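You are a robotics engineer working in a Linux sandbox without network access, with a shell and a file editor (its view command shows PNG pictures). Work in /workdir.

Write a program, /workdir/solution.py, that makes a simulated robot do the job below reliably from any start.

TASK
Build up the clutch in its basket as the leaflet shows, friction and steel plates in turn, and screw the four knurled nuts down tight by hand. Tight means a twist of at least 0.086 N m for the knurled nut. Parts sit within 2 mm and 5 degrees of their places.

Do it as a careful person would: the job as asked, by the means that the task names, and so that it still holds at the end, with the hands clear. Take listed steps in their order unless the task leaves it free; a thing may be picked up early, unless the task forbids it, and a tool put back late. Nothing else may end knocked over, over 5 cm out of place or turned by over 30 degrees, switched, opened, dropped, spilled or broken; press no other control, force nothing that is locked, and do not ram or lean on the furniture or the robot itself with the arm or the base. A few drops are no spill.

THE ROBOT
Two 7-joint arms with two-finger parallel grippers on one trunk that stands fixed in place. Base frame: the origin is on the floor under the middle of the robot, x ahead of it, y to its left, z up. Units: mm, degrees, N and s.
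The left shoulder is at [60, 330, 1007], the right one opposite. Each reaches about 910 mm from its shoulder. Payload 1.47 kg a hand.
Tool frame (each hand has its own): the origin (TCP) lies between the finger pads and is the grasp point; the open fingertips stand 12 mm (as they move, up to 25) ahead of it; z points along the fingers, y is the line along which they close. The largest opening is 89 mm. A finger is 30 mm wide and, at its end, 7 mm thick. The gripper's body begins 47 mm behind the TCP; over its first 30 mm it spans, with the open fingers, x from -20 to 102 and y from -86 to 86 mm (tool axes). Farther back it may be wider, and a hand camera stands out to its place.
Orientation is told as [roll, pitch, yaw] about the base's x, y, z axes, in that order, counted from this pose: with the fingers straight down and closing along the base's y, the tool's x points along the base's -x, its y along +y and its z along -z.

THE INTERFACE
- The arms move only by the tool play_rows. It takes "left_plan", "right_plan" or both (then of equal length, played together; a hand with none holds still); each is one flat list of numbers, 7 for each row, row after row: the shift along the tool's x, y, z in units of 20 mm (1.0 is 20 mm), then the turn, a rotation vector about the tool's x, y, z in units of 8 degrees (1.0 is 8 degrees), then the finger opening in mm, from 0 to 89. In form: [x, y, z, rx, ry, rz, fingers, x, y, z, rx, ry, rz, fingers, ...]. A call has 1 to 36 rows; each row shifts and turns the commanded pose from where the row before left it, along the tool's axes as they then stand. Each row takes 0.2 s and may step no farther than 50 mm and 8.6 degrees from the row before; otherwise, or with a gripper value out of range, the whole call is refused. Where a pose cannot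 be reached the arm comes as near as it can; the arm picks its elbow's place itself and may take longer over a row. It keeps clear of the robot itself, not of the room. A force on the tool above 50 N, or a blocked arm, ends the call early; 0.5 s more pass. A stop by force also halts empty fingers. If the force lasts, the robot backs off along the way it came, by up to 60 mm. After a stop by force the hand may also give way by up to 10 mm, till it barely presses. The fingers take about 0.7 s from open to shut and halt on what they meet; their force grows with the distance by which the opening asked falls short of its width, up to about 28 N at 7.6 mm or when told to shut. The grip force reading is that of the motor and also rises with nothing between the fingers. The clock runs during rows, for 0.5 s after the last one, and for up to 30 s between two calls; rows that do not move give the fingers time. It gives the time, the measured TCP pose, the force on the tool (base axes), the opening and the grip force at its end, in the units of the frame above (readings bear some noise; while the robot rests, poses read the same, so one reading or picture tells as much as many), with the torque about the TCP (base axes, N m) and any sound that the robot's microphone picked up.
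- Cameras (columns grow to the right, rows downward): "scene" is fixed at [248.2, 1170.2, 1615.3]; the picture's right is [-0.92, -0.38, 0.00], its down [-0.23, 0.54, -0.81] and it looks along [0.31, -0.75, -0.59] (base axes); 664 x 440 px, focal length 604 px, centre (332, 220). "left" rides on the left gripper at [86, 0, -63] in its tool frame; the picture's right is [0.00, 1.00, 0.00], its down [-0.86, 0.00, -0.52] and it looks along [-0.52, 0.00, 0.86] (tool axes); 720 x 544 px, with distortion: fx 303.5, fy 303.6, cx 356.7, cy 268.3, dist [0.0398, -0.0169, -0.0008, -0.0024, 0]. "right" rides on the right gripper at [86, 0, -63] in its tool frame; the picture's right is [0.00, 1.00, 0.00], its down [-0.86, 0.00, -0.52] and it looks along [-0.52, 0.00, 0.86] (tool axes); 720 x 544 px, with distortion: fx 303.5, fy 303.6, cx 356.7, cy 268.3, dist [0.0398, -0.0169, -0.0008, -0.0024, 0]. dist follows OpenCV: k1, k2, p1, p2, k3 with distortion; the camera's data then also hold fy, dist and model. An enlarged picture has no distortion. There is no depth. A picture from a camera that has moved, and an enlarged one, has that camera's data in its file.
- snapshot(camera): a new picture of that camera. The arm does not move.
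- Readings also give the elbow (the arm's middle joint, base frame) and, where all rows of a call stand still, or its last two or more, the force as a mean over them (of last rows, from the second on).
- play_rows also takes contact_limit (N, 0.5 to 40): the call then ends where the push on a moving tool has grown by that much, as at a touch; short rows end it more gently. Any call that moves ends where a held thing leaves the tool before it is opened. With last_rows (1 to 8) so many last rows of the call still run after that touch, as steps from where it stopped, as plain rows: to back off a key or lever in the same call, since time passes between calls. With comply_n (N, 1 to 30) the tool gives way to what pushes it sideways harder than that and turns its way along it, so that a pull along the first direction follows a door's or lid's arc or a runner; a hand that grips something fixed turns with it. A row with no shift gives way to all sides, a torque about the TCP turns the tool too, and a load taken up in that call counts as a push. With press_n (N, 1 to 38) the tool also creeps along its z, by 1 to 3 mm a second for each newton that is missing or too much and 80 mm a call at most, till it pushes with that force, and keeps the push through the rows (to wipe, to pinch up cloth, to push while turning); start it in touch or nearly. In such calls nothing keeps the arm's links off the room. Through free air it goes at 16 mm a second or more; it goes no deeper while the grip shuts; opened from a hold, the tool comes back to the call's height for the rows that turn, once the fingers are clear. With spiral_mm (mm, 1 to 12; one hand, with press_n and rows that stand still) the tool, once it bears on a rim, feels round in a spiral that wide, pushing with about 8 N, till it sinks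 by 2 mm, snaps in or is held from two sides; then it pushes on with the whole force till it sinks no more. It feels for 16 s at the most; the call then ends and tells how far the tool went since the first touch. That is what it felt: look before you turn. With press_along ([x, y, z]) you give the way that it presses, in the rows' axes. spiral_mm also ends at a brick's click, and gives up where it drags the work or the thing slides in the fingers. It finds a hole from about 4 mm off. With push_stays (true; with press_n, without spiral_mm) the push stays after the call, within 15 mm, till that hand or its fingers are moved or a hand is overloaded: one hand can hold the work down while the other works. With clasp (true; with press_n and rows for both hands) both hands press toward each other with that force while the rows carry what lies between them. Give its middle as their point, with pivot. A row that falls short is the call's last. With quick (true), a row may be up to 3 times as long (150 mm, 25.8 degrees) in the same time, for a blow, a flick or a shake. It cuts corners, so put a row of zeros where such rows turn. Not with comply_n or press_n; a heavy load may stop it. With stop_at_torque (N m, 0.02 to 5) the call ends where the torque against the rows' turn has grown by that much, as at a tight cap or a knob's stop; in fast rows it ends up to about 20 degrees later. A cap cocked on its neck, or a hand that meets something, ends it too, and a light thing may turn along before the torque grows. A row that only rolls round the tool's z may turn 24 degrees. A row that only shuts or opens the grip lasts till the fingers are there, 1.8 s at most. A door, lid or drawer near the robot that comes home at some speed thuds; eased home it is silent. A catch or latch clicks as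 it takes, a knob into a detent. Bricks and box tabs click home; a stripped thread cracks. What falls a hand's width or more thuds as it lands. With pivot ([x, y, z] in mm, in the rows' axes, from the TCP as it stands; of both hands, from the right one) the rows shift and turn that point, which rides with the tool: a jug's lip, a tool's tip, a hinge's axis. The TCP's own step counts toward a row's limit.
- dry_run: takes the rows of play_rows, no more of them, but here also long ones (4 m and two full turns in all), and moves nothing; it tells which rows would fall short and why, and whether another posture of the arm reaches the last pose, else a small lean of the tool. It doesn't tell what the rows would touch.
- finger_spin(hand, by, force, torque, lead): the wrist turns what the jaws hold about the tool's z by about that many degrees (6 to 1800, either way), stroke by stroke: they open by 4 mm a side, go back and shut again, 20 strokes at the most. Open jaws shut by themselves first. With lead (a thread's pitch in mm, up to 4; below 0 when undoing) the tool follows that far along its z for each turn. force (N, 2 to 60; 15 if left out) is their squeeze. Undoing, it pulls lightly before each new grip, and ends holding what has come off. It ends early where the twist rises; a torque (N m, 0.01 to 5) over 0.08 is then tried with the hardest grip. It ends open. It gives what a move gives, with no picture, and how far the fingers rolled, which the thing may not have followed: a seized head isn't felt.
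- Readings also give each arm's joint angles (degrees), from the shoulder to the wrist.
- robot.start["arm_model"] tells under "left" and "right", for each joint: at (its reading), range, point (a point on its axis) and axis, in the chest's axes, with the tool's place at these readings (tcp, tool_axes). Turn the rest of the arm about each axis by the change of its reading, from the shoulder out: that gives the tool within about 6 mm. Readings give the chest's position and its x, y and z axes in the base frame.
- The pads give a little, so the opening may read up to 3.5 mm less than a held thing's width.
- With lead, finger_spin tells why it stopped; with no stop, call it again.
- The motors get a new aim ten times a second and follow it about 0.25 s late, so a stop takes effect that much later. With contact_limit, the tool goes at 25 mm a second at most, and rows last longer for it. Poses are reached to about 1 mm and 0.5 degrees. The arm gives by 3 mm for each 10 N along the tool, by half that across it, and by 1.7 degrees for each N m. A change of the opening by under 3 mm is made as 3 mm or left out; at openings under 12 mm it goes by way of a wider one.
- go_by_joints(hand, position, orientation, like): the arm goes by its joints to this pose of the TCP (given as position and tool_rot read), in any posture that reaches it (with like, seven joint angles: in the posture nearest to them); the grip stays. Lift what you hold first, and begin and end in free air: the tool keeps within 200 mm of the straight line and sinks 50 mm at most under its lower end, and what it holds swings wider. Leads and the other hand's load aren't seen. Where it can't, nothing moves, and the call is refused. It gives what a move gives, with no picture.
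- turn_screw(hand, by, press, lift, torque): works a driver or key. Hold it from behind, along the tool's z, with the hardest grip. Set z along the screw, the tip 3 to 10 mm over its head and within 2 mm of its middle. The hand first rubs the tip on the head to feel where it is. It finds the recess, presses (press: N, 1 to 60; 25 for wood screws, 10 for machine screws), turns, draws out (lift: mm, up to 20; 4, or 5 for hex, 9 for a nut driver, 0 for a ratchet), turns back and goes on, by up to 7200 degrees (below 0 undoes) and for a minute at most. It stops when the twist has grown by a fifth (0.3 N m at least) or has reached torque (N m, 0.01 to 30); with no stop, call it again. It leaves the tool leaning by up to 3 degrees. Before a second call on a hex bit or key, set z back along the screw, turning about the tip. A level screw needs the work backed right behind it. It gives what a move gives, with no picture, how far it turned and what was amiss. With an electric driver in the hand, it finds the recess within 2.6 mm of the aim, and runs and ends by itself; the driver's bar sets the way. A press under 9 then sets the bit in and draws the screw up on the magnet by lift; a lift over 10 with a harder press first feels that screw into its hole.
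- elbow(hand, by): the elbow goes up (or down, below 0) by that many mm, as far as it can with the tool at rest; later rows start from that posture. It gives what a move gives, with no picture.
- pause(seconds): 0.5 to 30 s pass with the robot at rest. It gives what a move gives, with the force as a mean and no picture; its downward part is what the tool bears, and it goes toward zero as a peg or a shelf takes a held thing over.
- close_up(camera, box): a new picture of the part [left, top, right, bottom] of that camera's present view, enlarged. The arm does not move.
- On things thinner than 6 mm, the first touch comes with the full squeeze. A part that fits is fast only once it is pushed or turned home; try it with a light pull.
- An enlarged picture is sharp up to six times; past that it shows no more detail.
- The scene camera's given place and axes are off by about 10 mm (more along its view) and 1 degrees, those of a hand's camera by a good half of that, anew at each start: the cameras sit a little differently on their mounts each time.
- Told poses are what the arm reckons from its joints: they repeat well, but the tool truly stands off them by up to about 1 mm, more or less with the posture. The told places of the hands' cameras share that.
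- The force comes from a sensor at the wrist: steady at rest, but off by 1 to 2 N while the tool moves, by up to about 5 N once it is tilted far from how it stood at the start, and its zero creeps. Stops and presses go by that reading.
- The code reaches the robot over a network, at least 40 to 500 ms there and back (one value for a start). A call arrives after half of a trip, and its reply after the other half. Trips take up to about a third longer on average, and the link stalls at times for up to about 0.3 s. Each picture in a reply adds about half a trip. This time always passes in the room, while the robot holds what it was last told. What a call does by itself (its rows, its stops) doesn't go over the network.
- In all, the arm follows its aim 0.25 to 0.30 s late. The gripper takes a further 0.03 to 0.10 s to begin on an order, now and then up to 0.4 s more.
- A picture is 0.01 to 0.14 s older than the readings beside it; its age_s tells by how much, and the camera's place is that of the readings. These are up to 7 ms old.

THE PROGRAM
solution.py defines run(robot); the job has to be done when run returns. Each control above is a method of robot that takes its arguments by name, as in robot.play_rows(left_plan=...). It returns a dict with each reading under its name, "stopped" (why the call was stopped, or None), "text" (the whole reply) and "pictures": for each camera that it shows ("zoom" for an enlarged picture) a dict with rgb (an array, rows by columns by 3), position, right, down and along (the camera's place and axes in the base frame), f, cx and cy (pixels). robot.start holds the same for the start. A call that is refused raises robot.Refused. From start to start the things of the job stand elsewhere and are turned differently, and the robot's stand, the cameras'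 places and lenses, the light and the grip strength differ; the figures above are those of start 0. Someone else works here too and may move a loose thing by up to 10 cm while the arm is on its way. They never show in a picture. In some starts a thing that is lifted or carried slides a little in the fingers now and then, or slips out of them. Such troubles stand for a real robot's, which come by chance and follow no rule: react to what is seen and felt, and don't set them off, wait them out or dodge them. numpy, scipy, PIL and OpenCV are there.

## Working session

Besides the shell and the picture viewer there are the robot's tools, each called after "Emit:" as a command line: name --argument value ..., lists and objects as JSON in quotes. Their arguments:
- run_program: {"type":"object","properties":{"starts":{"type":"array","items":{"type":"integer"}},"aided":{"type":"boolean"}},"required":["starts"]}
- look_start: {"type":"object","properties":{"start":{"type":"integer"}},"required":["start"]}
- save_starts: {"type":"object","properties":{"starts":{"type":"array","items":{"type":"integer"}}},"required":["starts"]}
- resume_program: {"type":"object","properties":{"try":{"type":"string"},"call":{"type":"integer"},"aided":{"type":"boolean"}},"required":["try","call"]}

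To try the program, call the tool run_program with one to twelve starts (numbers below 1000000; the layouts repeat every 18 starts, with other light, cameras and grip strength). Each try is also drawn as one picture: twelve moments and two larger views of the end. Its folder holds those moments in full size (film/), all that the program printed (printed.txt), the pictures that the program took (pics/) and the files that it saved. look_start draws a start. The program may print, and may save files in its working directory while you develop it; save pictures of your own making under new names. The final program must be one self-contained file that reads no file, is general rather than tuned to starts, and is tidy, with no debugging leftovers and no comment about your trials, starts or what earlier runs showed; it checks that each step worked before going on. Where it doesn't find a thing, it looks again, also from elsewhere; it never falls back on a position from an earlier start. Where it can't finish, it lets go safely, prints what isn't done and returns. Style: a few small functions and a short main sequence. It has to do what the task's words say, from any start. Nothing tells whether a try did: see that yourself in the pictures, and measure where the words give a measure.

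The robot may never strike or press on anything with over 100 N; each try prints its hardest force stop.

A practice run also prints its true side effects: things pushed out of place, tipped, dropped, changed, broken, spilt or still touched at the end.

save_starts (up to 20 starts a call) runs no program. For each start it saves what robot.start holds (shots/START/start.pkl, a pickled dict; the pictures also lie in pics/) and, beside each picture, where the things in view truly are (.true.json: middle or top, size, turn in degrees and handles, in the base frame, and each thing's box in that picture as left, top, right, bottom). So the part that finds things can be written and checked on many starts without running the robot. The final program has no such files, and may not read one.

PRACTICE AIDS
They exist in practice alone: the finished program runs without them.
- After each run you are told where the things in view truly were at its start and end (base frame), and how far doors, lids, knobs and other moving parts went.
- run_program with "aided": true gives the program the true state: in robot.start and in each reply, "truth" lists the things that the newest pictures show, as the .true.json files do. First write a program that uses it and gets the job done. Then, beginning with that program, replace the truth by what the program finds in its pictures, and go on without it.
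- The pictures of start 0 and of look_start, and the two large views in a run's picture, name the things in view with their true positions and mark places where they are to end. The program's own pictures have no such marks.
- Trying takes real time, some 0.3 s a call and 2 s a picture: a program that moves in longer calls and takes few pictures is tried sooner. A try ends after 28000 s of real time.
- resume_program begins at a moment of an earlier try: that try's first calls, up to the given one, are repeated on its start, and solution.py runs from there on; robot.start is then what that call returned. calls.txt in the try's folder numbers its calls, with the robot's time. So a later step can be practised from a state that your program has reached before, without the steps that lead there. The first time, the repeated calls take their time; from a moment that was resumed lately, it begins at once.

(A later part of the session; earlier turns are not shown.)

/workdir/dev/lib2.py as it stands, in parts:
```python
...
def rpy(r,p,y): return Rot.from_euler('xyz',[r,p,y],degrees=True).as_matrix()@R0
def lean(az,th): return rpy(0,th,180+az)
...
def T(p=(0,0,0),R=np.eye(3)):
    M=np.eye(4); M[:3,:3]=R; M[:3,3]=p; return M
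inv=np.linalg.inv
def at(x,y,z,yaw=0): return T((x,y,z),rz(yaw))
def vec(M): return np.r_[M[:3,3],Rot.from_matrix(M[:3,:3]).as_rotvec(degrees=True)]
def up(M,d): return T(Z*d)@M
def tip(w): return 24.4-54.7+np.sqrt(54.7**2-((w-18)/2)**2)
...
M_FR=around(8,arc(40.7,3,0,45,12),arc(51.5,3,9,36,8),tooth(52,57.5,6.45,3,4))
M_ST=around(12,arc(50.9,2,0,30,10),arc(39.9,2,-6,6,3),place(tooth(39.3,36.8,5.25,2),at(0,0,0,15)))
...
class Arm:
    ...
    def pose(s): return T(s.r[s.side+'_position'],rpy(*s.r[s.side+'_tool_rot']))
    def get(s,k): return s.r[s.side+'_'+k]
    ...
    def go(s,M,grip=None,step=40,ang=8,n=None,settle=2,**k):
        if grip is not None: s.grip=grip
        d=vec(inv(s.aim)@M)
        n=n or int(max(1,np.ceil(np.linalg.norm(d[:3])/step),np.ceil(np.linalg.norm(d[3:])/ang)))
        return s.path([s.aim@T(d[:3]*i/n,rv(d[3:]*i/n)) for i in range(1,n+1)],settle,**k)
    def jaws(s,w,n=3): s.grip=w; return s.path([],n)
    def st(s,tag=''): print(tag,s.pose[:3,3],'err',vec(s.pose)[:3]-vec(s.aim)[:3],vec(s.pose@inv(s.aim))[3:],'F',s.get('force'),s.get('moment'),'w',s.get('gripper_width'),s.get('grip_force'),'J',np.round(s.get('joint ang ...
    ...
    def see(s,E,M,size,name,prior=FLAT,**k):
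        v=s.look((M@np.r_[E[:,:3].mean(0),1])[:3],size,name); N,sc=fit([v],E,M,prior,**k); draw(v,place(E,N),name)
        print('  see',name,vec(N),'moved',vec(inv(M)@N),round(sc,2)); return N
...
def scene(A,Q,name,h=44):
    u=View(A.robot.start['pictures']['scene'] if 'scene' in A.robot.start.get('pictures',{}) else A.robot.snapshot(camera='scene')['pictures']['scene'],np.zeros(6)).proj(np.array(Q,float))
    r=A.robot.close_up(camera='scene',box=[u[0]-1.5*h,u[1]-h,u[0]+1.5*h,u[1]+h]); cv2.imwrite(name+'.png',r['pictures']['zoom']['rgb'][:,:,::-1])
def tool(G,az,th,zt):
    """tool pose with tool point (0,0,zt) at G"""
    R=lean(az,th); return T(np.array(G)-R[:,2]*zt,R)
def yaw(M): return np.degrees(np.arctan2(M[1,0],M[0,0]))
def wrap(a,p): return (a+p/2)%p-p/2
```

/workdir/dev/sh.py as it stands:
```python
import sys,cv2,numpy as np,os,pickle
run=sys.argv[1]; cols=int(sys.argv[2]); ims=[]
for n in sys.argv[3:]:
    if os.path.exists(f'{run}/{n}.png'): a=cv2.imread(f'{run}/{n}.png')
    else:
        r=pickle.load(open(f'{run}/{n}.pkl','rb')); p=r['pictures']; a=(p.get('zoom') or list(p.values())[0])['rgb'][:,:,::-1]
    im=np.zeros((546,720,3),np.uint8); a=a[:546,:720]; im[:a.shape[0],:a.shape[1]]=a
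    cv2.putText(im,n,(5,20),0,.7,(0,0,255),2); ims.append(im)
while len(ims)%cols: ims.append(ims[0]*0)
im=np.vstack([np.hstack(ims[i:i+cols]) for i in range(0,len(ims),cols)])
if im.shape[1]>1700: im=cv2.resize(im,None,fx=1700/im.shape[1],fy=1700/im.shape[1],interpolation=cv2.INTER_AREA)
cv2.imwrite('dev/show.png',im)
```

View /workdir/dev/o.png

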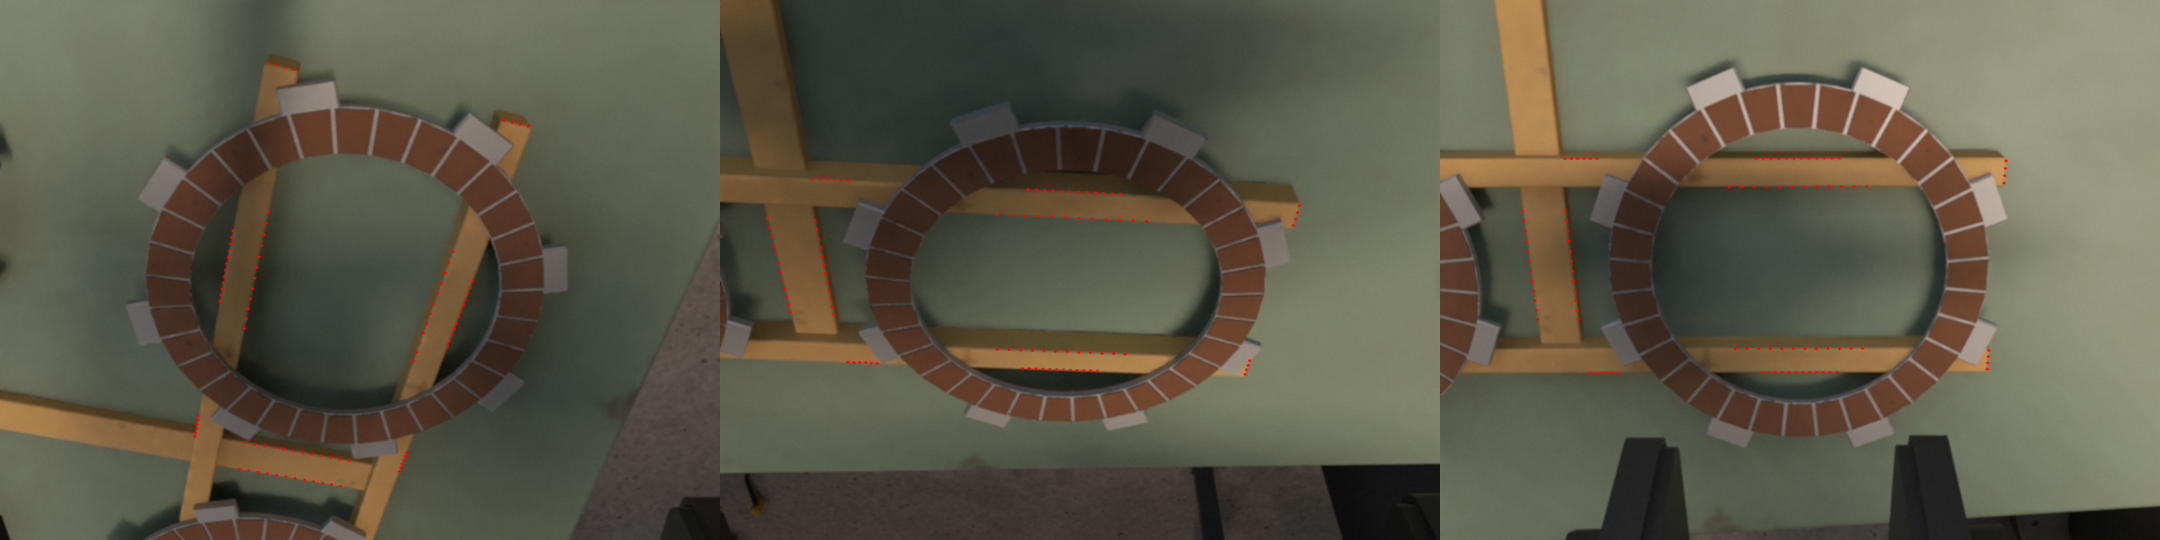

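View /workdir/dev/m_left0.png

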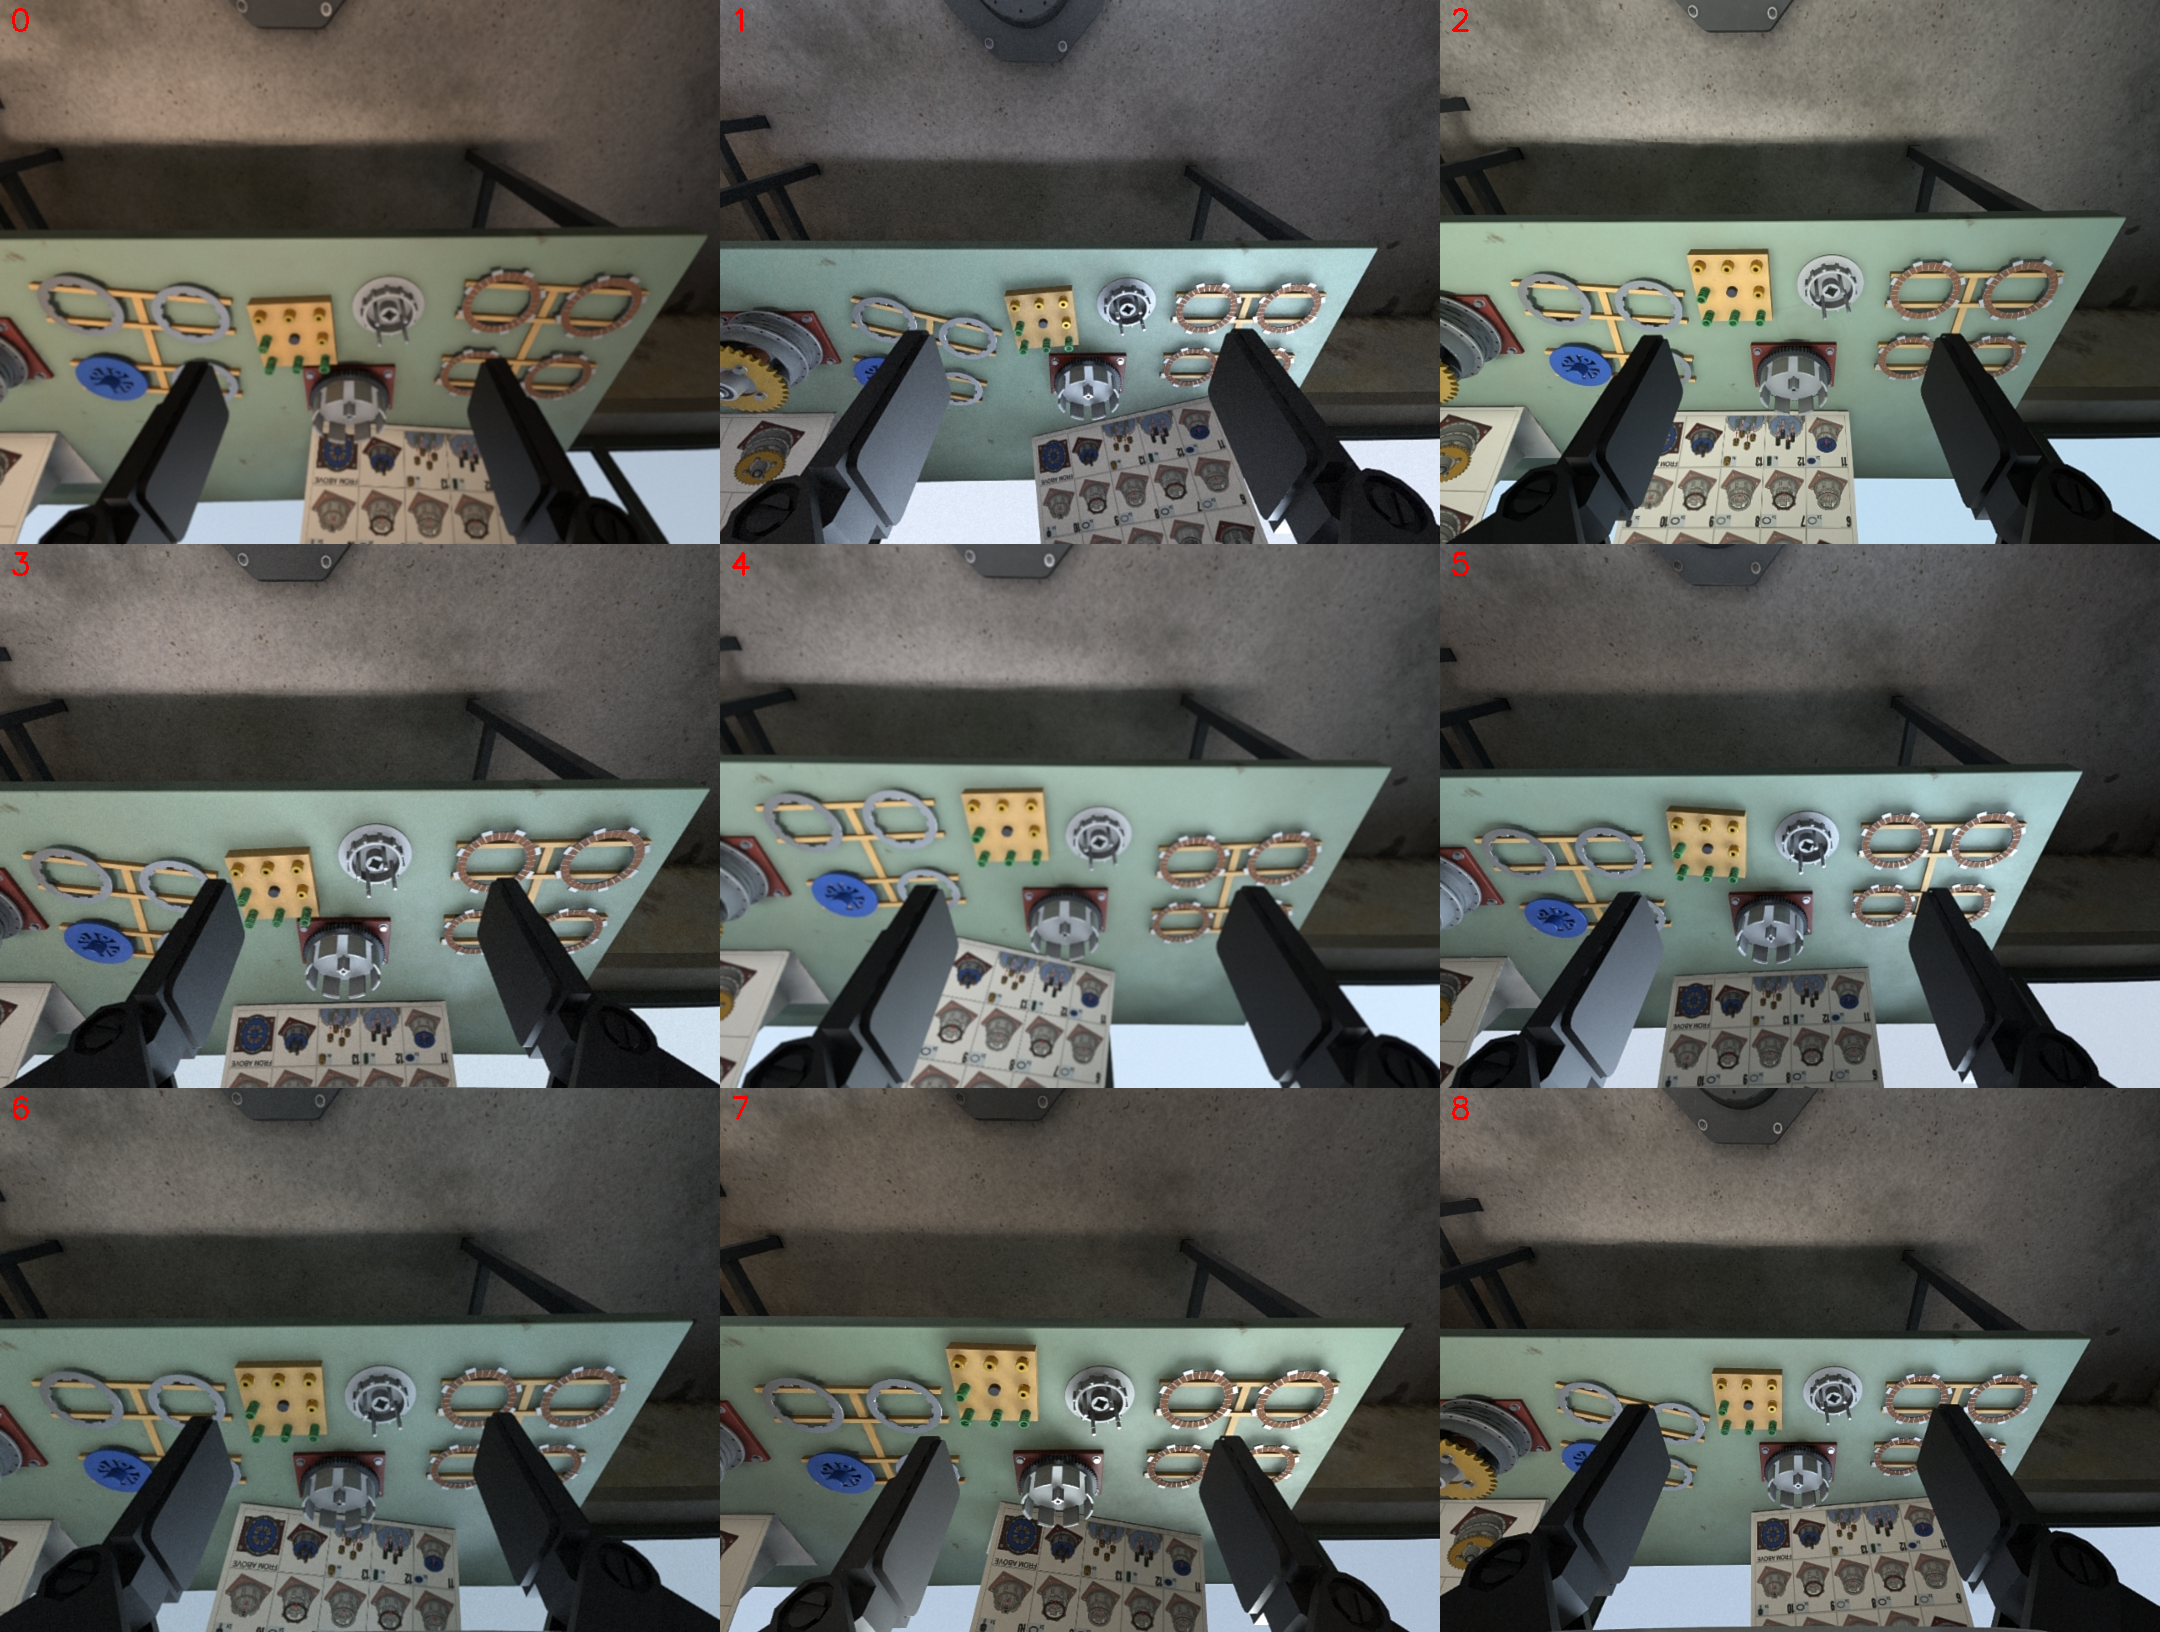

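```bash
cd /workdir; cat >> dev/lib2.py <<'EOF'
def unit(a): return np.array([np.cos(np.radians(a)),np.sin(np.radians(a)),0])
def take_plate(A,E,P,direction,th,rmid,tag):
    az=wrap(direction-90,180); s=np.sin(np.radians(th))
    A.go(up(A.aim,max(0,880-A.aim[2,3])),settle=0)
    A.go(tool(P[:3,3]+Z*120+unit(direction)*rmid*.5,az,max(th,10),0),grip=23,settle=3)
    P=A.see(E,P,150,tag+'a',[5,5,5,.01,.01,5]); P[2,3]=749
    G=tool(P[:3,3]+unit(direction)*rmid-Z*min(2.5+8*s,7.8-15*s),az,th,tip(15))
    A.go(up(G,25)); A.go(G,step=8,settle=3); A.st('at'); A.jaws(0,3); A.st('gripped')
    hold=inv(A.pose)@P
    A.go(up(G,20),step=8,settle=0); A.go(up(G,105),step=25)
    return inv(A.pose)@A.see(E,A.pose@hold,150,tag+'b',FREE)
def drop_plate(L,E,hold,B,period,z,tag):
    N=L.pose@hold; d=L.pose[:2,3]-N[:2,3]; cur=np.degrees(np.arctan2(d[1],d[0]))
    turn=(180-cur)%360 if wrap(cur,360)>0 else -(cur-180)%-360
    turn=wrap(180-cur,360)
    goal=B@at(0,0,0,round((yaw(N)+turn-yaw(B))/period)*period)
    L.go(up(goal,75)@inv(hold),step=30,settle=3); L.st('hover')
    hold=inv(L.pose)@L.see(E,L.pose@hold,150,tag+'c',FREE)
    L.go(up(goal,70)@inv(hold),settle=0)
    L.go(up(goal,32)@inv(hold),step=5,contact_limit=4); L.st('down'); print(vec(inv(goal)@L.pose@hold))
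    L.see(E,L.pose@hold,150,tag+'d',FREE)
    L.jaws(L.get('gripper_width')+5,3); L.st('open'); L.go(up(L.aim,50),step=20)
    L.see(E,up(goal,z),150,tag+'e',FREE); scene(L,[785,160,800],tag+'f')
def relay_plate(R,E,hold,spot,rackdir,tag):
    N=R.pose@hold
    goal=at(*spot,749,yaw(N))
    R.go(up(goal,60)@inv(hold),step=30,settle=2)
    hold=inv(R.pose)@R.see(E,R.pose@hold,150,tag+'r',FREE)
    R.go(up(goal,12)@inv(hold),settle=0); R.go(up(goal,-1)@inv(hold),step=4,contact_limit=3); R.st('relay down')
    R.jaws(24,3); R.go(up(R.aim,100),step=25); R.go(T([560,-330,950],lean(0,0))); return goal
EOF
cat > dev/t4.py <<'EOF'
def run(robot):
    L=Arm(robot,'left'); R=Arm(robot,'right')
    B=at(785.3,159.1,776,-.7)
    R.go(T([520,-300,1050],rpy(0,0,-85))); R.go(T([560,-330,950],lean(0,0)))
    h=take_plate(L,M_ST,at(618,-57,749,0),83,0,42.7,'s1'); drop_plate(L,M_ST,h,B,30,6.4,'s1')
    h=take_plate(L,M_FR,at(612,508,749,19),86,0,45.5,'f2'); drop_plate(L,M_FR,h,B,45,8.4,'f2')
    h=take_plate(R,M_ST,at(602,-196,749,14),-97,0,42.7,'s2r'); P=relay_plate(R,M_ST,h,(618,-57),83,'s2r')
    h=take_plate(L,M_ST,P,83,0,42.7,'s2'); drop_plate(L,M_ST,h,B,30,11.4,'s2')
    h=take_plate(L,M_FR,at(746,359,749,19),-94,0,45.5,'f3'); drop_plate(L,M_FR,h,B,45,13.4,'f3')
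    h=take_plate(R,M_ST,at(761,-74,749,28),-97,14,42.7,'s3r'); P=relay_plate(R,M_ST,h,(618,-57),83,'s3r')
    h=take_plate(L,M_ST,P,83,0,42.7,'s3'); drop_plate(L,M_ST,h,B,30,16.4,'s3')
    h=take_plate(L,M_FR,at(755,499,749,19),-94,10,45.5,'f4'); drop_plate(L,M_FR,h,B,45,18.4,'f4')
    L.go(up(L.aim,1))
EOF
cat dev/lib2.py dev/t4.py > solution.py; tail -4 runs/013_start0/calls.txt
```

```text
37 64.6 s play_rows
38 64.9 s close_up
39 65.3 s snapshot
40 65.7 s close_up
```

Emit:
resume_program --try "011_start0" --call 41 --aided true

```text
start 0: the program ran to its end; ended at 290 s after 149 calls; force stops 0; side effects: none; picture: runs/014_start0/film.png
truly, at the start (base frame, mm): clutch hub middle [611.0, 217.0, 769.0], turned -83.0 degrees; friction plate middle [602.0, 371.0, 751.0], turned -72.0 degrees; steel plate middle [618.0, -57.0, 750.0], turned -90.0 degrees; friction plate middle [612.0, 510.0, 751.0], turned -72.0 degrees; steel plate middle [602.0, -196.0, 750.0], turned -76.0 degrees; friction plate middle [745.0, 360.0, 751.0], turned -72.0 degrees; steel plate middle [761.0, -74.0, 750.0], turned -62.0 degrees; friction plate middle [756.0, 500.0, 751.0], turned -72.0 degrees; pressure plate middle [745.0, -213.0, 760.0], turned -87.0 degrees; clutch lifter middle [653.0, 83.0, 755.0], turned -88.0 degrees; clutch spring middle [654.0, 43.0, 770.0], turned -88.0 degrees; clutch spring middle [695.0, 124.0, 770.0], turned -88.0 degrees; clutch spring middle [697.0, 84.0, 770.0], turned -88.0 degrees; clutch spring middle [698.0, 44.0, 770.0], turned -88.0 degrees; knurled nut middle [607.0, 121.0, 765.0], turned -178.0 degrees; knurled nut middle [609.0, 81.0, 765.0], turned -178.0 degrees
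truly, at the end (base frame, mm): clutch hub middle [785.0, 160.0, 805.0], turned -90.0 degrees; friction plate middle [785.0, 160.0, 782.0], turned -90.0 degrees; steel plate middle [785.0, 160.0, 784.0], turned 0.0 degrees; friction plate middle [785.0, 159.0, 787.0], turned 45.0 degrees; friction plate middle [785.0, 159.0, 792.0], turned -135.0 degrees; steel plate middle [786.0, 160.0, 795.0], turned 31.0 degrees; friction plate middle [785.0, 159.0, 797.0], turned -135.0 degrees; pressure plate middle [745.0, -213.0, 760.0], turned -87.0 degrees; clutch lifter middle [653.0, 83.0, 755.0], turned -88.0 degrees; clutch spring middle [654.0, 43.0, 770.0], turned -88.0 degrees; clutch spring middle [695.0, 124.0, 770.0], turned -88.0 degrees; clutch spring middle [697.0, 84.0, 770.0], turned -88.0 degrees; clutch spring middle [698.0, 44.0, 770.0], turned -88.0 degrees; knurled nut middle [607.0, 121.0, 765.0], turned -178.0 degrees; knurled nut middle [609.0, 81.0, 765.0], turned -178.0 degrees; knurled nut middle [610.0, 41.0, 765.0], turned -178.0 degrees
-0.4, 0.0] [0.07, -0.11, 0.02] w 23.2 0.1 J [ 54  57 -35  73  33  60   8] 242.3
gripped [624.8 -14.5 772. ] err [-0.39  0.51  1.12] [ 0.1  -0.01  0.2 ] F [-0.8, -0.7, 0.4] [0.09, -0.11, 0.02] w 16.5 28.0 J [ 54  57 -35  73  33  60   8] 244.1
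  see s3b [619.18 -57.07 853.79  -0.03   0.02  24.27] moved [-0.99  1.05 -0.9   0.03  0.11 -1.36] 0.66
hover [740.9 162.6 876.1] err [-1.67  1.13  1.17] [0.1  0.36 0.07] F [-0.6, -0.5, -0.5] [0.07, -0.08, 0.03] w 16.5 27.7 J [ 30  65 -46  42  41  85  90] 251.6
  see s3c [783.69 159.66 851.66   0.59   0.06 119.06] moved [-0.68  0.14 -0.23  0.02 -0.13 -0.31] 0.73
down [741.1 163.1 833.9] err [-1.2   1.15  1.81] [0.39 0.05 0.26] F [-0.8, -0.6, -0.4] [0.08, -0.1, 0.02] w 16.5 27.7 J [ 34  67 -49  48  44  79  88] 255.8
[ 1.91  0.31 33.76 -0.15 -0.37  0.26]
  see s3d [784.26 160.73 809.82   0.19  -0.44 119.57] moved [ 0.02 -0.21  0.07 -0.08  0.05  0.01] 0.74
open [741.2 163.  834.2] err [-1.1   1.05  2.11] [0.39 0.05 0.26] F [-0.9, -0.7, 0.1] [0.11, -0.14, 0.02] w 21.2 0.1 J [ 33  67 -48  48  44  79  88] 257.8
  see s3e [785.67 159.67 792.67  -0.03  -0.08 120.86] moved [ 0.32 -0.6   0.27 -0.07 -0.01  1.56] 0.76
  see f4a [755.95 498.48 748.17   0.     0.    18.67] moved [ 0.73 -0.8  -0.83  0.    0.   -0.33] 0.77
at [745.9 454.4 771.6] err [-2.65  1.02  2.48] [ 0.09 -0.11  0.32] F [-1.0, -0.5, 0.1] [0.07, -0.14, 0.04] w 21.2 0.0 J [ 12  58 -35  74  41  50 -36] 269.9
gripped [746.  454.7 772.6] err [-2.55  1.32  3.48] [ 0.18 -0.21  0.44] F [-0.7, 0.0, 1.8] [0.1, -0.2, 0.06] w 18.0 27.5 J [ 12  58 -35  74  41  50 -36] 271.5
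  see f4b [752.2  499.74 851.72   0.41   0.51  19.65] moved [-2.76  2.52 -1.5   0.54  0.31  1.  ] 0.33
hover [740.7 147.9 877.8] err [-0.79  1.47  1.44] [0.04 0.14 0.58] F [-0.4, -0.5, -0.3] [0.06, -0.04, 0.03] w 17.7 27.8 J [ 24  51 -22  60  28  68 -68] 278.8
  see f4c [785.83 162.74 851.38  -0.5    3.67 -41.72] moved [-0.14  2.28 -0.96 -1.76  2.99  3.39] 0.52
down [736.8 148.8 833.9] err [-0.93  0.92  2.09] [0.04 0.06 0.47] F [-0.7, -0.5, -0.2] [0.06, -0.08, 0.04] w 17.1 28.2 J [ 25  50 -20  71  30  56 -75] 283.0
[-1.68  0.17 34.05 -0.02  0.06  0.47]
  see f4d [784.2  161.78 809.49   0.95   1.26 -44.04] moved [-1.    0.92 -0.56  0.4   1.42  1.19] 0.48
open [736.9 148.8 833.9] err [-0.83  0.92  2.09] [0.04 0.06 0.47] F [-0.5, -0.4, -0.1] [0.06, -0.07, 0.03] w 22.0 0.1 J [ 25  50 -20  71  30  56 -75] 285.1
  see f4e [784.9  158.69 795.37  -0.21  -0.19 -45.  ] moved [ 0.02 -0.57  0.97 -0.12 -0.25  0.7 ] 0.72
```

```bash
cd /workdir; cat runs/014_start0/printed.txt | cut -c1-220; python3 dev/sh.py runs/014_start0 4 s1b s1d s1e s1f s3rb s3rr s3a s3d f4b f4c f4d f4f
```

```text
  see s1a [618.57 -57.44 747.97  -0.     0.     0.18] moved [ 0.57 -0.44 -1.03 -0.    0.    0.18] 0.93
at [623.7 -14.2 770.6] err [-0.07  0.86 -0.28] [-0.02 -0.2   0.1 ] F [-0.4, -0.4, 0.0] [0.06, -0.07, 0.0] w 22.9 0.0 J [ 55  57 -36  73  35  60   7] 82.0
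gripped [623.6 -14.2 770.7] err [-0.17  0.86 -0.18] [-0.02 -0.2   0.1 ] F [-0.4, -0.3, -0.1] [0.04, -0.07, 0.0] w 15.7 28.1 J [ 55  57 -36  73  35  60   7] 83.6
  see s1b [615.3  -57.79 852.83   0.04   0.06  -2.84] moved [-3.21  0.66 -1.06  0.05  0.16 -3.01] 0.67
hover [742.1 165.7 873.9] err [-0.31  0.02  0.16] [ 0.23 -0.08  0.16] F [-0.2, -0.1, -0.4] [0.02, -0.01, 0.01] w 15.7 27.6 J [ 31  64 -48  44  42  84  86] 91.4
  see s1c [785.36 159.13 851.22   0.26  -0.23  89.24] moved [-0.2  -0.32  0.03  0.1  -0.08 -0.22] 0.73
STOP stopped in row 10 (left hand): the force on the tool changed by as much as was asked; the commanded pose now lies on the row's line, as far along as the tool got
down [742.3 166.  832.1] err [0. 0. 0.] [ 0. -0.  0.] F [-0.1, -0.2, 0.4] [0.04, -0.04, 0.01] w 15.7 28.2 J [ 34  67 -50  48  45  79  84] 95.5
[ 0.34 -0.25 33.42  0.02 -0.31 -0.06]
  see s1d [785.36 159.01 809.67   0.15  -0.34  89.25] moved [-0.42  0.19  0.26 -0.15 -0.    0.01] 0.74
open [742.2 166.1 832. ] err [-0.1  0.1 -0.1] [ 0. -0.  0.] F [-0.3, -0.2, 0.0] [0.03, -0.06, 0.01] w 20.3 0.0 J [ 34  67 -50  48  45  79  84] 97.5
  see s1e [785.17 159.44 782.2   -0.1   -0.1   89.78] moved [ 0.34  0.13 -0.2  -0.13 -0.    0.48] 0.55
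  see f2a [612.11 507.54 748.4    0.    -0.    18.71] moved [-0.05 -0.47 -0.6   0.   -0.   -0.29] 0.86
at [615.1 553.4 771.3] err [-0.18  0.48  0.42] [ 0.  -0.  -0.2] F [-0.3, -0.2, 0.3] [0.04, -0.05, 0.01] w 23.5 0.1 J [ 10  47 -40  94  36  52 -48] 109.5
gripped [615.2 553.3 771.4] err [-0.08  0.38  0.52] [-0.1   0.01 -0.2 ] F [-0.2, -0.2, 0.2] [-0.02, -0.05, 0.01] w 13.6 27.6 J [ 10  47 -40  94  36  52 -48] 111.1
  see f2b [612.25 506.77 852.73   0.13   0.    18.2 ] moved [-0.28 -0.01 -0.79  0.03  0.02 -0.51] 0.76
hover [742.4 141.7 873.8] err [-0.24 -0.21 -0.38] [-0.09 -0.12 -0.3 ] F [-0.4, 0.1, -0.3] [-0.01, -0.05, 0.01] w 13.3 28.1 J [ 32  68 -52  38  47  86 114] 119.2
  see f2c [785.02 158.33 850.84   0.02  -0.01 134.  ] moved [-0.09  0.33  0.15  0.02 -0.17  0.  ] 0.68
STOP stopped in row 7 (left hand): the force on the tool changed by as much as was asked; the commanded pose now lies on the row's line, as far along as the tool got
down [742.6 141.5 846.2] err [0. 0. 0.] [ 0.  0. -0.] F [-0.7, 0.1, -0.3] [-0.01, -0.09, 0.01] w 13.3 27.7 J [ 33  69 -51  42  47  83 113] 122.9
[-0.64  0.73 47.24  0.   -0.02 -0.3 ]
  see f2d [785.6  157.99 823.17  -0.05   0.05 134.02] moved [-0.36 -0.17 -0.07  0.02  0.07  0.02] 0.72
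open [742.1 141.3 846.6] err [-0.5 -0.2  0.4] [-0.04  0.09 -0.  ] F [-3.5, 0.0, 0.9] [-0.01, -0.09, 0.0] w 18.0 0.0 J [ 33  69 -51  42  47  83 113] 124.9
  see f2e [785.05 158.8  784.32  -0.06   0.02 134.99] moved [-0.04  0.39 -0.08 -0.01  0.05  0.69] 0.56
  see s2ra [ 600.76 -196.65  748.97    0.      0.     14.71] moved [-1.36 -0.33 -0.03  0.   -0.    0.71] 0.95
at [ 595.2 -239.8  771.3] err [-0.35 -0.77  0.42] [-0.2   0.02 -0.2 ] F [0.0, 0.1, 0.5] [-0.02, 0.0, -0.01] w 22.9 0.0 J [ 27  31 -19 111  15  40   7] 135.2
gripped [ 595.2 -239.8  771.3] err [-0.35 -0.77  0.42] [-0.3   0.04 -0.2 ] F [0.0, 0.3, 0.5] [-0.06, 0.0, 0.0] w 15.7 27.8 J [ 27  31 -19 111  15  40   7] 137.0
  see s2rb [ 599.13 -197.1   856.25   -0.75    0.91   16.48] moved [-1.82 -0.1   2.15 -0.63  1.    1.76] 0.37
  see s2rr [614.92 -57.11 806.63   1.06  -1.17  19.53] moved [-3.16  0.83 -1.72  1.18 -1.3   3.25] 0.73
relay down [615.6 -99.3 771.1] err [ 0.5  -0.18  0.79] [ 0.15 -0.02 -0.05] F [0.6, 0.4, 2.0] [0.0, -0.01, -0.01] w 15.7 28.1 J [ 37  41 -17  94  14  48  25] 146.7
  see s2a [619.59 -56.84 747.96  -0.     0.    15.95] moved [ 1.57 -0.3  -1.04 -0.    0.   -0.52] 0.93
at [625.3 -14.1 771.1] err [0.5  0.35 0.22] [-0.1   0.01  0.4 ] F [-0.8, -0.5, 0.2] [0.07, -0.13, 0.01] w 23.2 0.0 J [ 54  57 -35  73  34  60   8] 162.4
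gripped [625.4 -14.2 771.2] err [0.6  0.25 0.32] [-0.11 -0.09  0.4 ] F [-0.6, -0.5, 0.2] [0.07, -0.11, 0.01] w 15.7 28.0 J [ 54  57 -35  73  34  60   8] 163.9
  see s2b [620.55 -56.83 852.32  -1.16  -0.95  16.98] moved [ 0.23 -0.43 -1.9  -1.44 -0.93  1.03] 0.26
hover [742.2 157.  875.9] err [-0.29  1.08  0.09] [-0.01  0.23  0.07] F [-0.6, -0.1, -0.3] [0.02, -0.08, 0.02] w 15.7 27.5 J [ 28  66 -46  38  43  86  98] 171.7
  see s2c [784.6  163.71 852.15  -0.07   1.83 123.31] moved [ 3.18 -1.43  1.24  1.06  0.92  3.95] 0.76
down [741.8 155.9 832.1] err [-0.43  1.05  1.01] [0.32 0.11 0.53] F [-0.6, 0.5, 1.1] [0.01, -0.06, 0.02] w 15.7 28.0 J [ 32  67 -46  46  42  80  93] 176.1
[ 1.63 -0.33 32.95 -0.07 -0.33  0.53]
  see s2d [784.58 160.12 808.83   0.2   -0.31 119.83] moved [-0.38  0.46 -0.12 -0.07  0.07  0.  ] 0.7
open [741.8 156.  832.1] err [-0.43  1.15  1.01] [0.32 0.11 0.53] F [-0.9, -0.5, 0.0] [0.08, -0.13, 0.01] w 20.9 0.1 J [ 32  67 -46  46  42  80  93] 178.1
  see s2e [785.74 158.67 787.3   -0.07  -0.09 120.86] moved [-0.59 -0.18 -0.1  -0.09  0.01  1.56] 0.61
  see f3a [746.26 358.81 748.54   0.     0.    18.56] moved [ 0.19 -0.26 -0.46  0.    0.   -0.44] 0.75
at [741.6 314.5 771.6] err [-1.49  1.08  0.72] [0.01 0.1  0.3 ] F [-0.7, -0.3, 0.2] [0.05, -0.11, 0.02] w 24.1 0.1 J [ 21  62 -34  63  33  64 -17] 190.3
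gripped [741.6 314.5 771.7] err [-1.49  1.08  0.82] [0.11 0.09 0.3 ] F [-1.0, -0.2, 0.1] [0.05, -0.15, 0.01] w 13.3 27.6 J [ 21  62 -34  63  33  64 -17] 191.9
  see f3b [744.94 359.57 853.92  -0.11  -0.07  18.6 ] moved [-0.93  1.36 -0.5  -0.02 -0.09  0.04] 0.66
hover [742.  143.7 875.2] err [-1.04  1.27  0.99] [ 0.01 -0.01  0.5 ] F [-0.9, -0.4, -0.2] [0.05, -0.14, 0.01] w 13.3 27.9 J [ 24  62 -24  39  21  82 -59] 198.6
  see f3c [784.85 160.3  851.66   0.05  -0.09 -45.5 ] moved [ 0.83  0.21 -0.34  0.07 -0.07 -0.29] 0.72
down [742.  143.5 832.4] err [-0.43  0.84  0.78] [ 0.01 -0.1   0.2 ] F [-0.9, -0.4, -0.2] [0.05, -0.12, 0.02] w 13.3 27.8 J [ 26  63 -27  46  24  75 -60] 203.0
[-1.03  0.37 32.86  0.08 -0.06  0.2 ]
  see f3d [784.27 160.78 809.36  -0.03   0.01 -45.28] moved [-0.89  0.07  0.5  -0.11  0.06  0.21] 0.64
open [742.  143.5 832.5] err [-0.43  0.84  0.88] [ 0.01 -0.1   0.2 ] F [-0.9, -0.3, 0.0] [0.04, -0.13, 0.02] w 18.3 0.0 J [ 26  63 -27  46  24  75 -60] 205.2
  see f3e [785.24 158.88 790.05  -0.21   0.11 -45.39] moved [ 0.12 -0.2   0.65 -0.23  0.02  0.31] 0.58
  see s3ra [760.2  -74.86 749.05   0.     0.    28.82] moved [-1.11 -0.38  0.05  0.    0.    0.82] 0.92
at [ 749.5 -117.   768.8] err [ 0.36 -0.48  0.32] [-0.1   0.01 -0.22] F [0.1, 0.1, 0.6] [-0.01, 0.02, -0.02] w 23.5 0.1 J [ 31  57 -18  70  13  42  21] 216.4
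gripped [ 749.5 -117.   768.9] err [ 0.36 -0.48  0.42] [-0.1   0.01 -0.22] F [0.0, 0.2, 0.7] [-0.04, 0.02, -0.02] w 15.7 27.9 J [ 31  57 -18  70  13  42  21] 218.0
  see s3rb [761.28 -76.04 853.51   0.27   0.02  26.24] moved [ 1.35 -1.86 -0.39  0.26 -0.05 -2.58] 0.82
  see s3rr [618.33 -57.83 809.52  -0.39   0.23  26.16] moved [-0.06  0.16  0.35 -0.15 -0.05 -0.03] 0.81
relay down [606.5 -98.7 769. ] err [ 1.13 -0.46  0.96] [ 0.04 -0.02 -0.06] F [0.6, -0.2, 2.0] [-0.02, -0.01, -0.01] w 15.7 27.4 J [ 45  35 -21 111   9  25  28] 228.0
  see s3a [619.99 -57.39 747.71  -0.     0.    25.63] moved [ 1.61 -1.23 -1.29  0.    0.   -0.61] 0.92
at [624.8 -14.2 773.2] err [-0.39  0.81  2.32] [-0.  -0.   0.2] F [-0.7, -0.4, 0.0] [0.07, -0.11, 0.02] w 23.2 0.1 J [ 54  57 -35  73  33  60   8] 242.3
gripped [624.8 -14.5 772. ] err [-0.39  0.51  1.12] [ 0.1  -0.01  0.2 ] F [-0.8, -0.7, 0.4] [0.09, -0.11, 0.02] w 16.5 28.0 J [ 54  57 -35  73  33  60   8] 244.1
  see s3b [619.18 -57.07 853.79  -0.03   0.02  24.27] moved [-0.99  1.05 -0.9   0.03  0.11 -1.36] 0.66
hover [740.9 162.6 876.1] err [-1.67  1.13  1.17] [0.1  0.36 0.07] F [-0.6, -0.5, -0.5] [0.07, -0.08, 0.03] w 16.5 27.7 J [ 30  65 -46  42  41  85  90] 251.6
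  see s3c [783.69 159.66 851.66   0.59   0.06 119.06] moved [-0.68  0.14 -0.23  0.02 -0.13 -0.31] 0.73
down [741.1 163.1 833.9] err [-1.2   1.15  1.81] [0.39 0.05 0.26] F [-0.8, -0.6, -0.4] [0.08, -0.1, 0.02] w 16.5 27.7 J [ 34  67 -49  48  44  79  88] 255.8
[ 1.91  0.31 33.76 -0.15 -0.37  0.26]
  see s3d [784.26 160.73 809.82   0.19  -0.44 119.57] moved [ 0.02 -0.21  0.07 -0.08  0.05  0.01] 0.74
open [741.2 163.  834.2] err [-1.1   1.05  2.11] [0.39 0.05 0.26] F [-0.9, -0.7, 0.1] [0.11, -0.14, 0.02] w 21.2 0.1 J [ 33  67 -48  48  44  79  88] 257.8
  see s3e [785.67 159.67 792.67  -0.03  -0.08 120.86] moved [ 0.32 -0.6   0.27 -0.07 -0.01  1.56] 0.76
  see f4a [755.95 498.48 748.17   0.     0.    18.67] moved [ 0.73 -0.8  -0.83  0.    0.   -0.33] 0.77
at [745.9 454.4 771.6] err [-2.65  1.02  2.48] [ 0.09 -0.11  0.32] F [-1.0, -0.5, 0.1] [0.07, -0.14, 0.04] w 21.2 0.0 J [ 12  58 -35  74  41  50 -36] 269.9
gripped [746.  454.7 772.6] err [-2.55  1.32  3.48] [ 0.18 -0.21  0.44] F [-0.7, 0.0, 1.8] [0.1, -0.2, 0.06] w 18.0 27.5 J [ 12  58 -35  74  41  50 -36] 271.5
  see f4b [752.2  499.74 851.72   0.41   0.51  19.65] moved [-2.76  2.52 -1.5   0.54  0.31  1.  ] 0.33
hover [740.7 147.9 877.8] err [-0.79  1.47  1.44] [0.04 0.14 0.58] F [-0.4, -0.5, -0.3] [0.06, -0.04, 0.03] w 17.7 27.8 J [ 24  51 -22  60  28  68 -68] 278.8
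  see f4c [785.83 162.74 851.38  -0.5    3.67 -41.72] moved [-0.14  2.28 -0.96 -1.76  2.99  3.39] 0.52
down [736.8 148.8 833.9] err [-0.93  0.92  2.09] [0.04 0.06 0.47] F [-0.7, -0.5, -0.2] [0.06, -0.08, 0.04] w 17.1 28.2 J [ 25  50 -20  71  30  56 -75] 283.0
[-1.68  0.17 34.05 -0.02  0.06  0.47]
  see f4d [784.2  161.78 809.49   0.95   1.26 -44.04] moved [-1.    0.92 -0.56  0.4   1.42  1.19] 0.48
open [736.9 148.8 833.9] err [-0.83  0.92  2.09] [0.04 0.06 0.47] F [-0.5, -0.4, -0.1] [0.06, -0.07, 0.03] w 22.0 0.1 J [ 25  50 -20  71  30  56 -75] 285.1
  see f4e [784.9  158.69 795.37  -0.21  -0.19 -45.  ] moved [ 0.02 -0.57  0.97 -0.12 -0.25  0.7 ] 0.72
```

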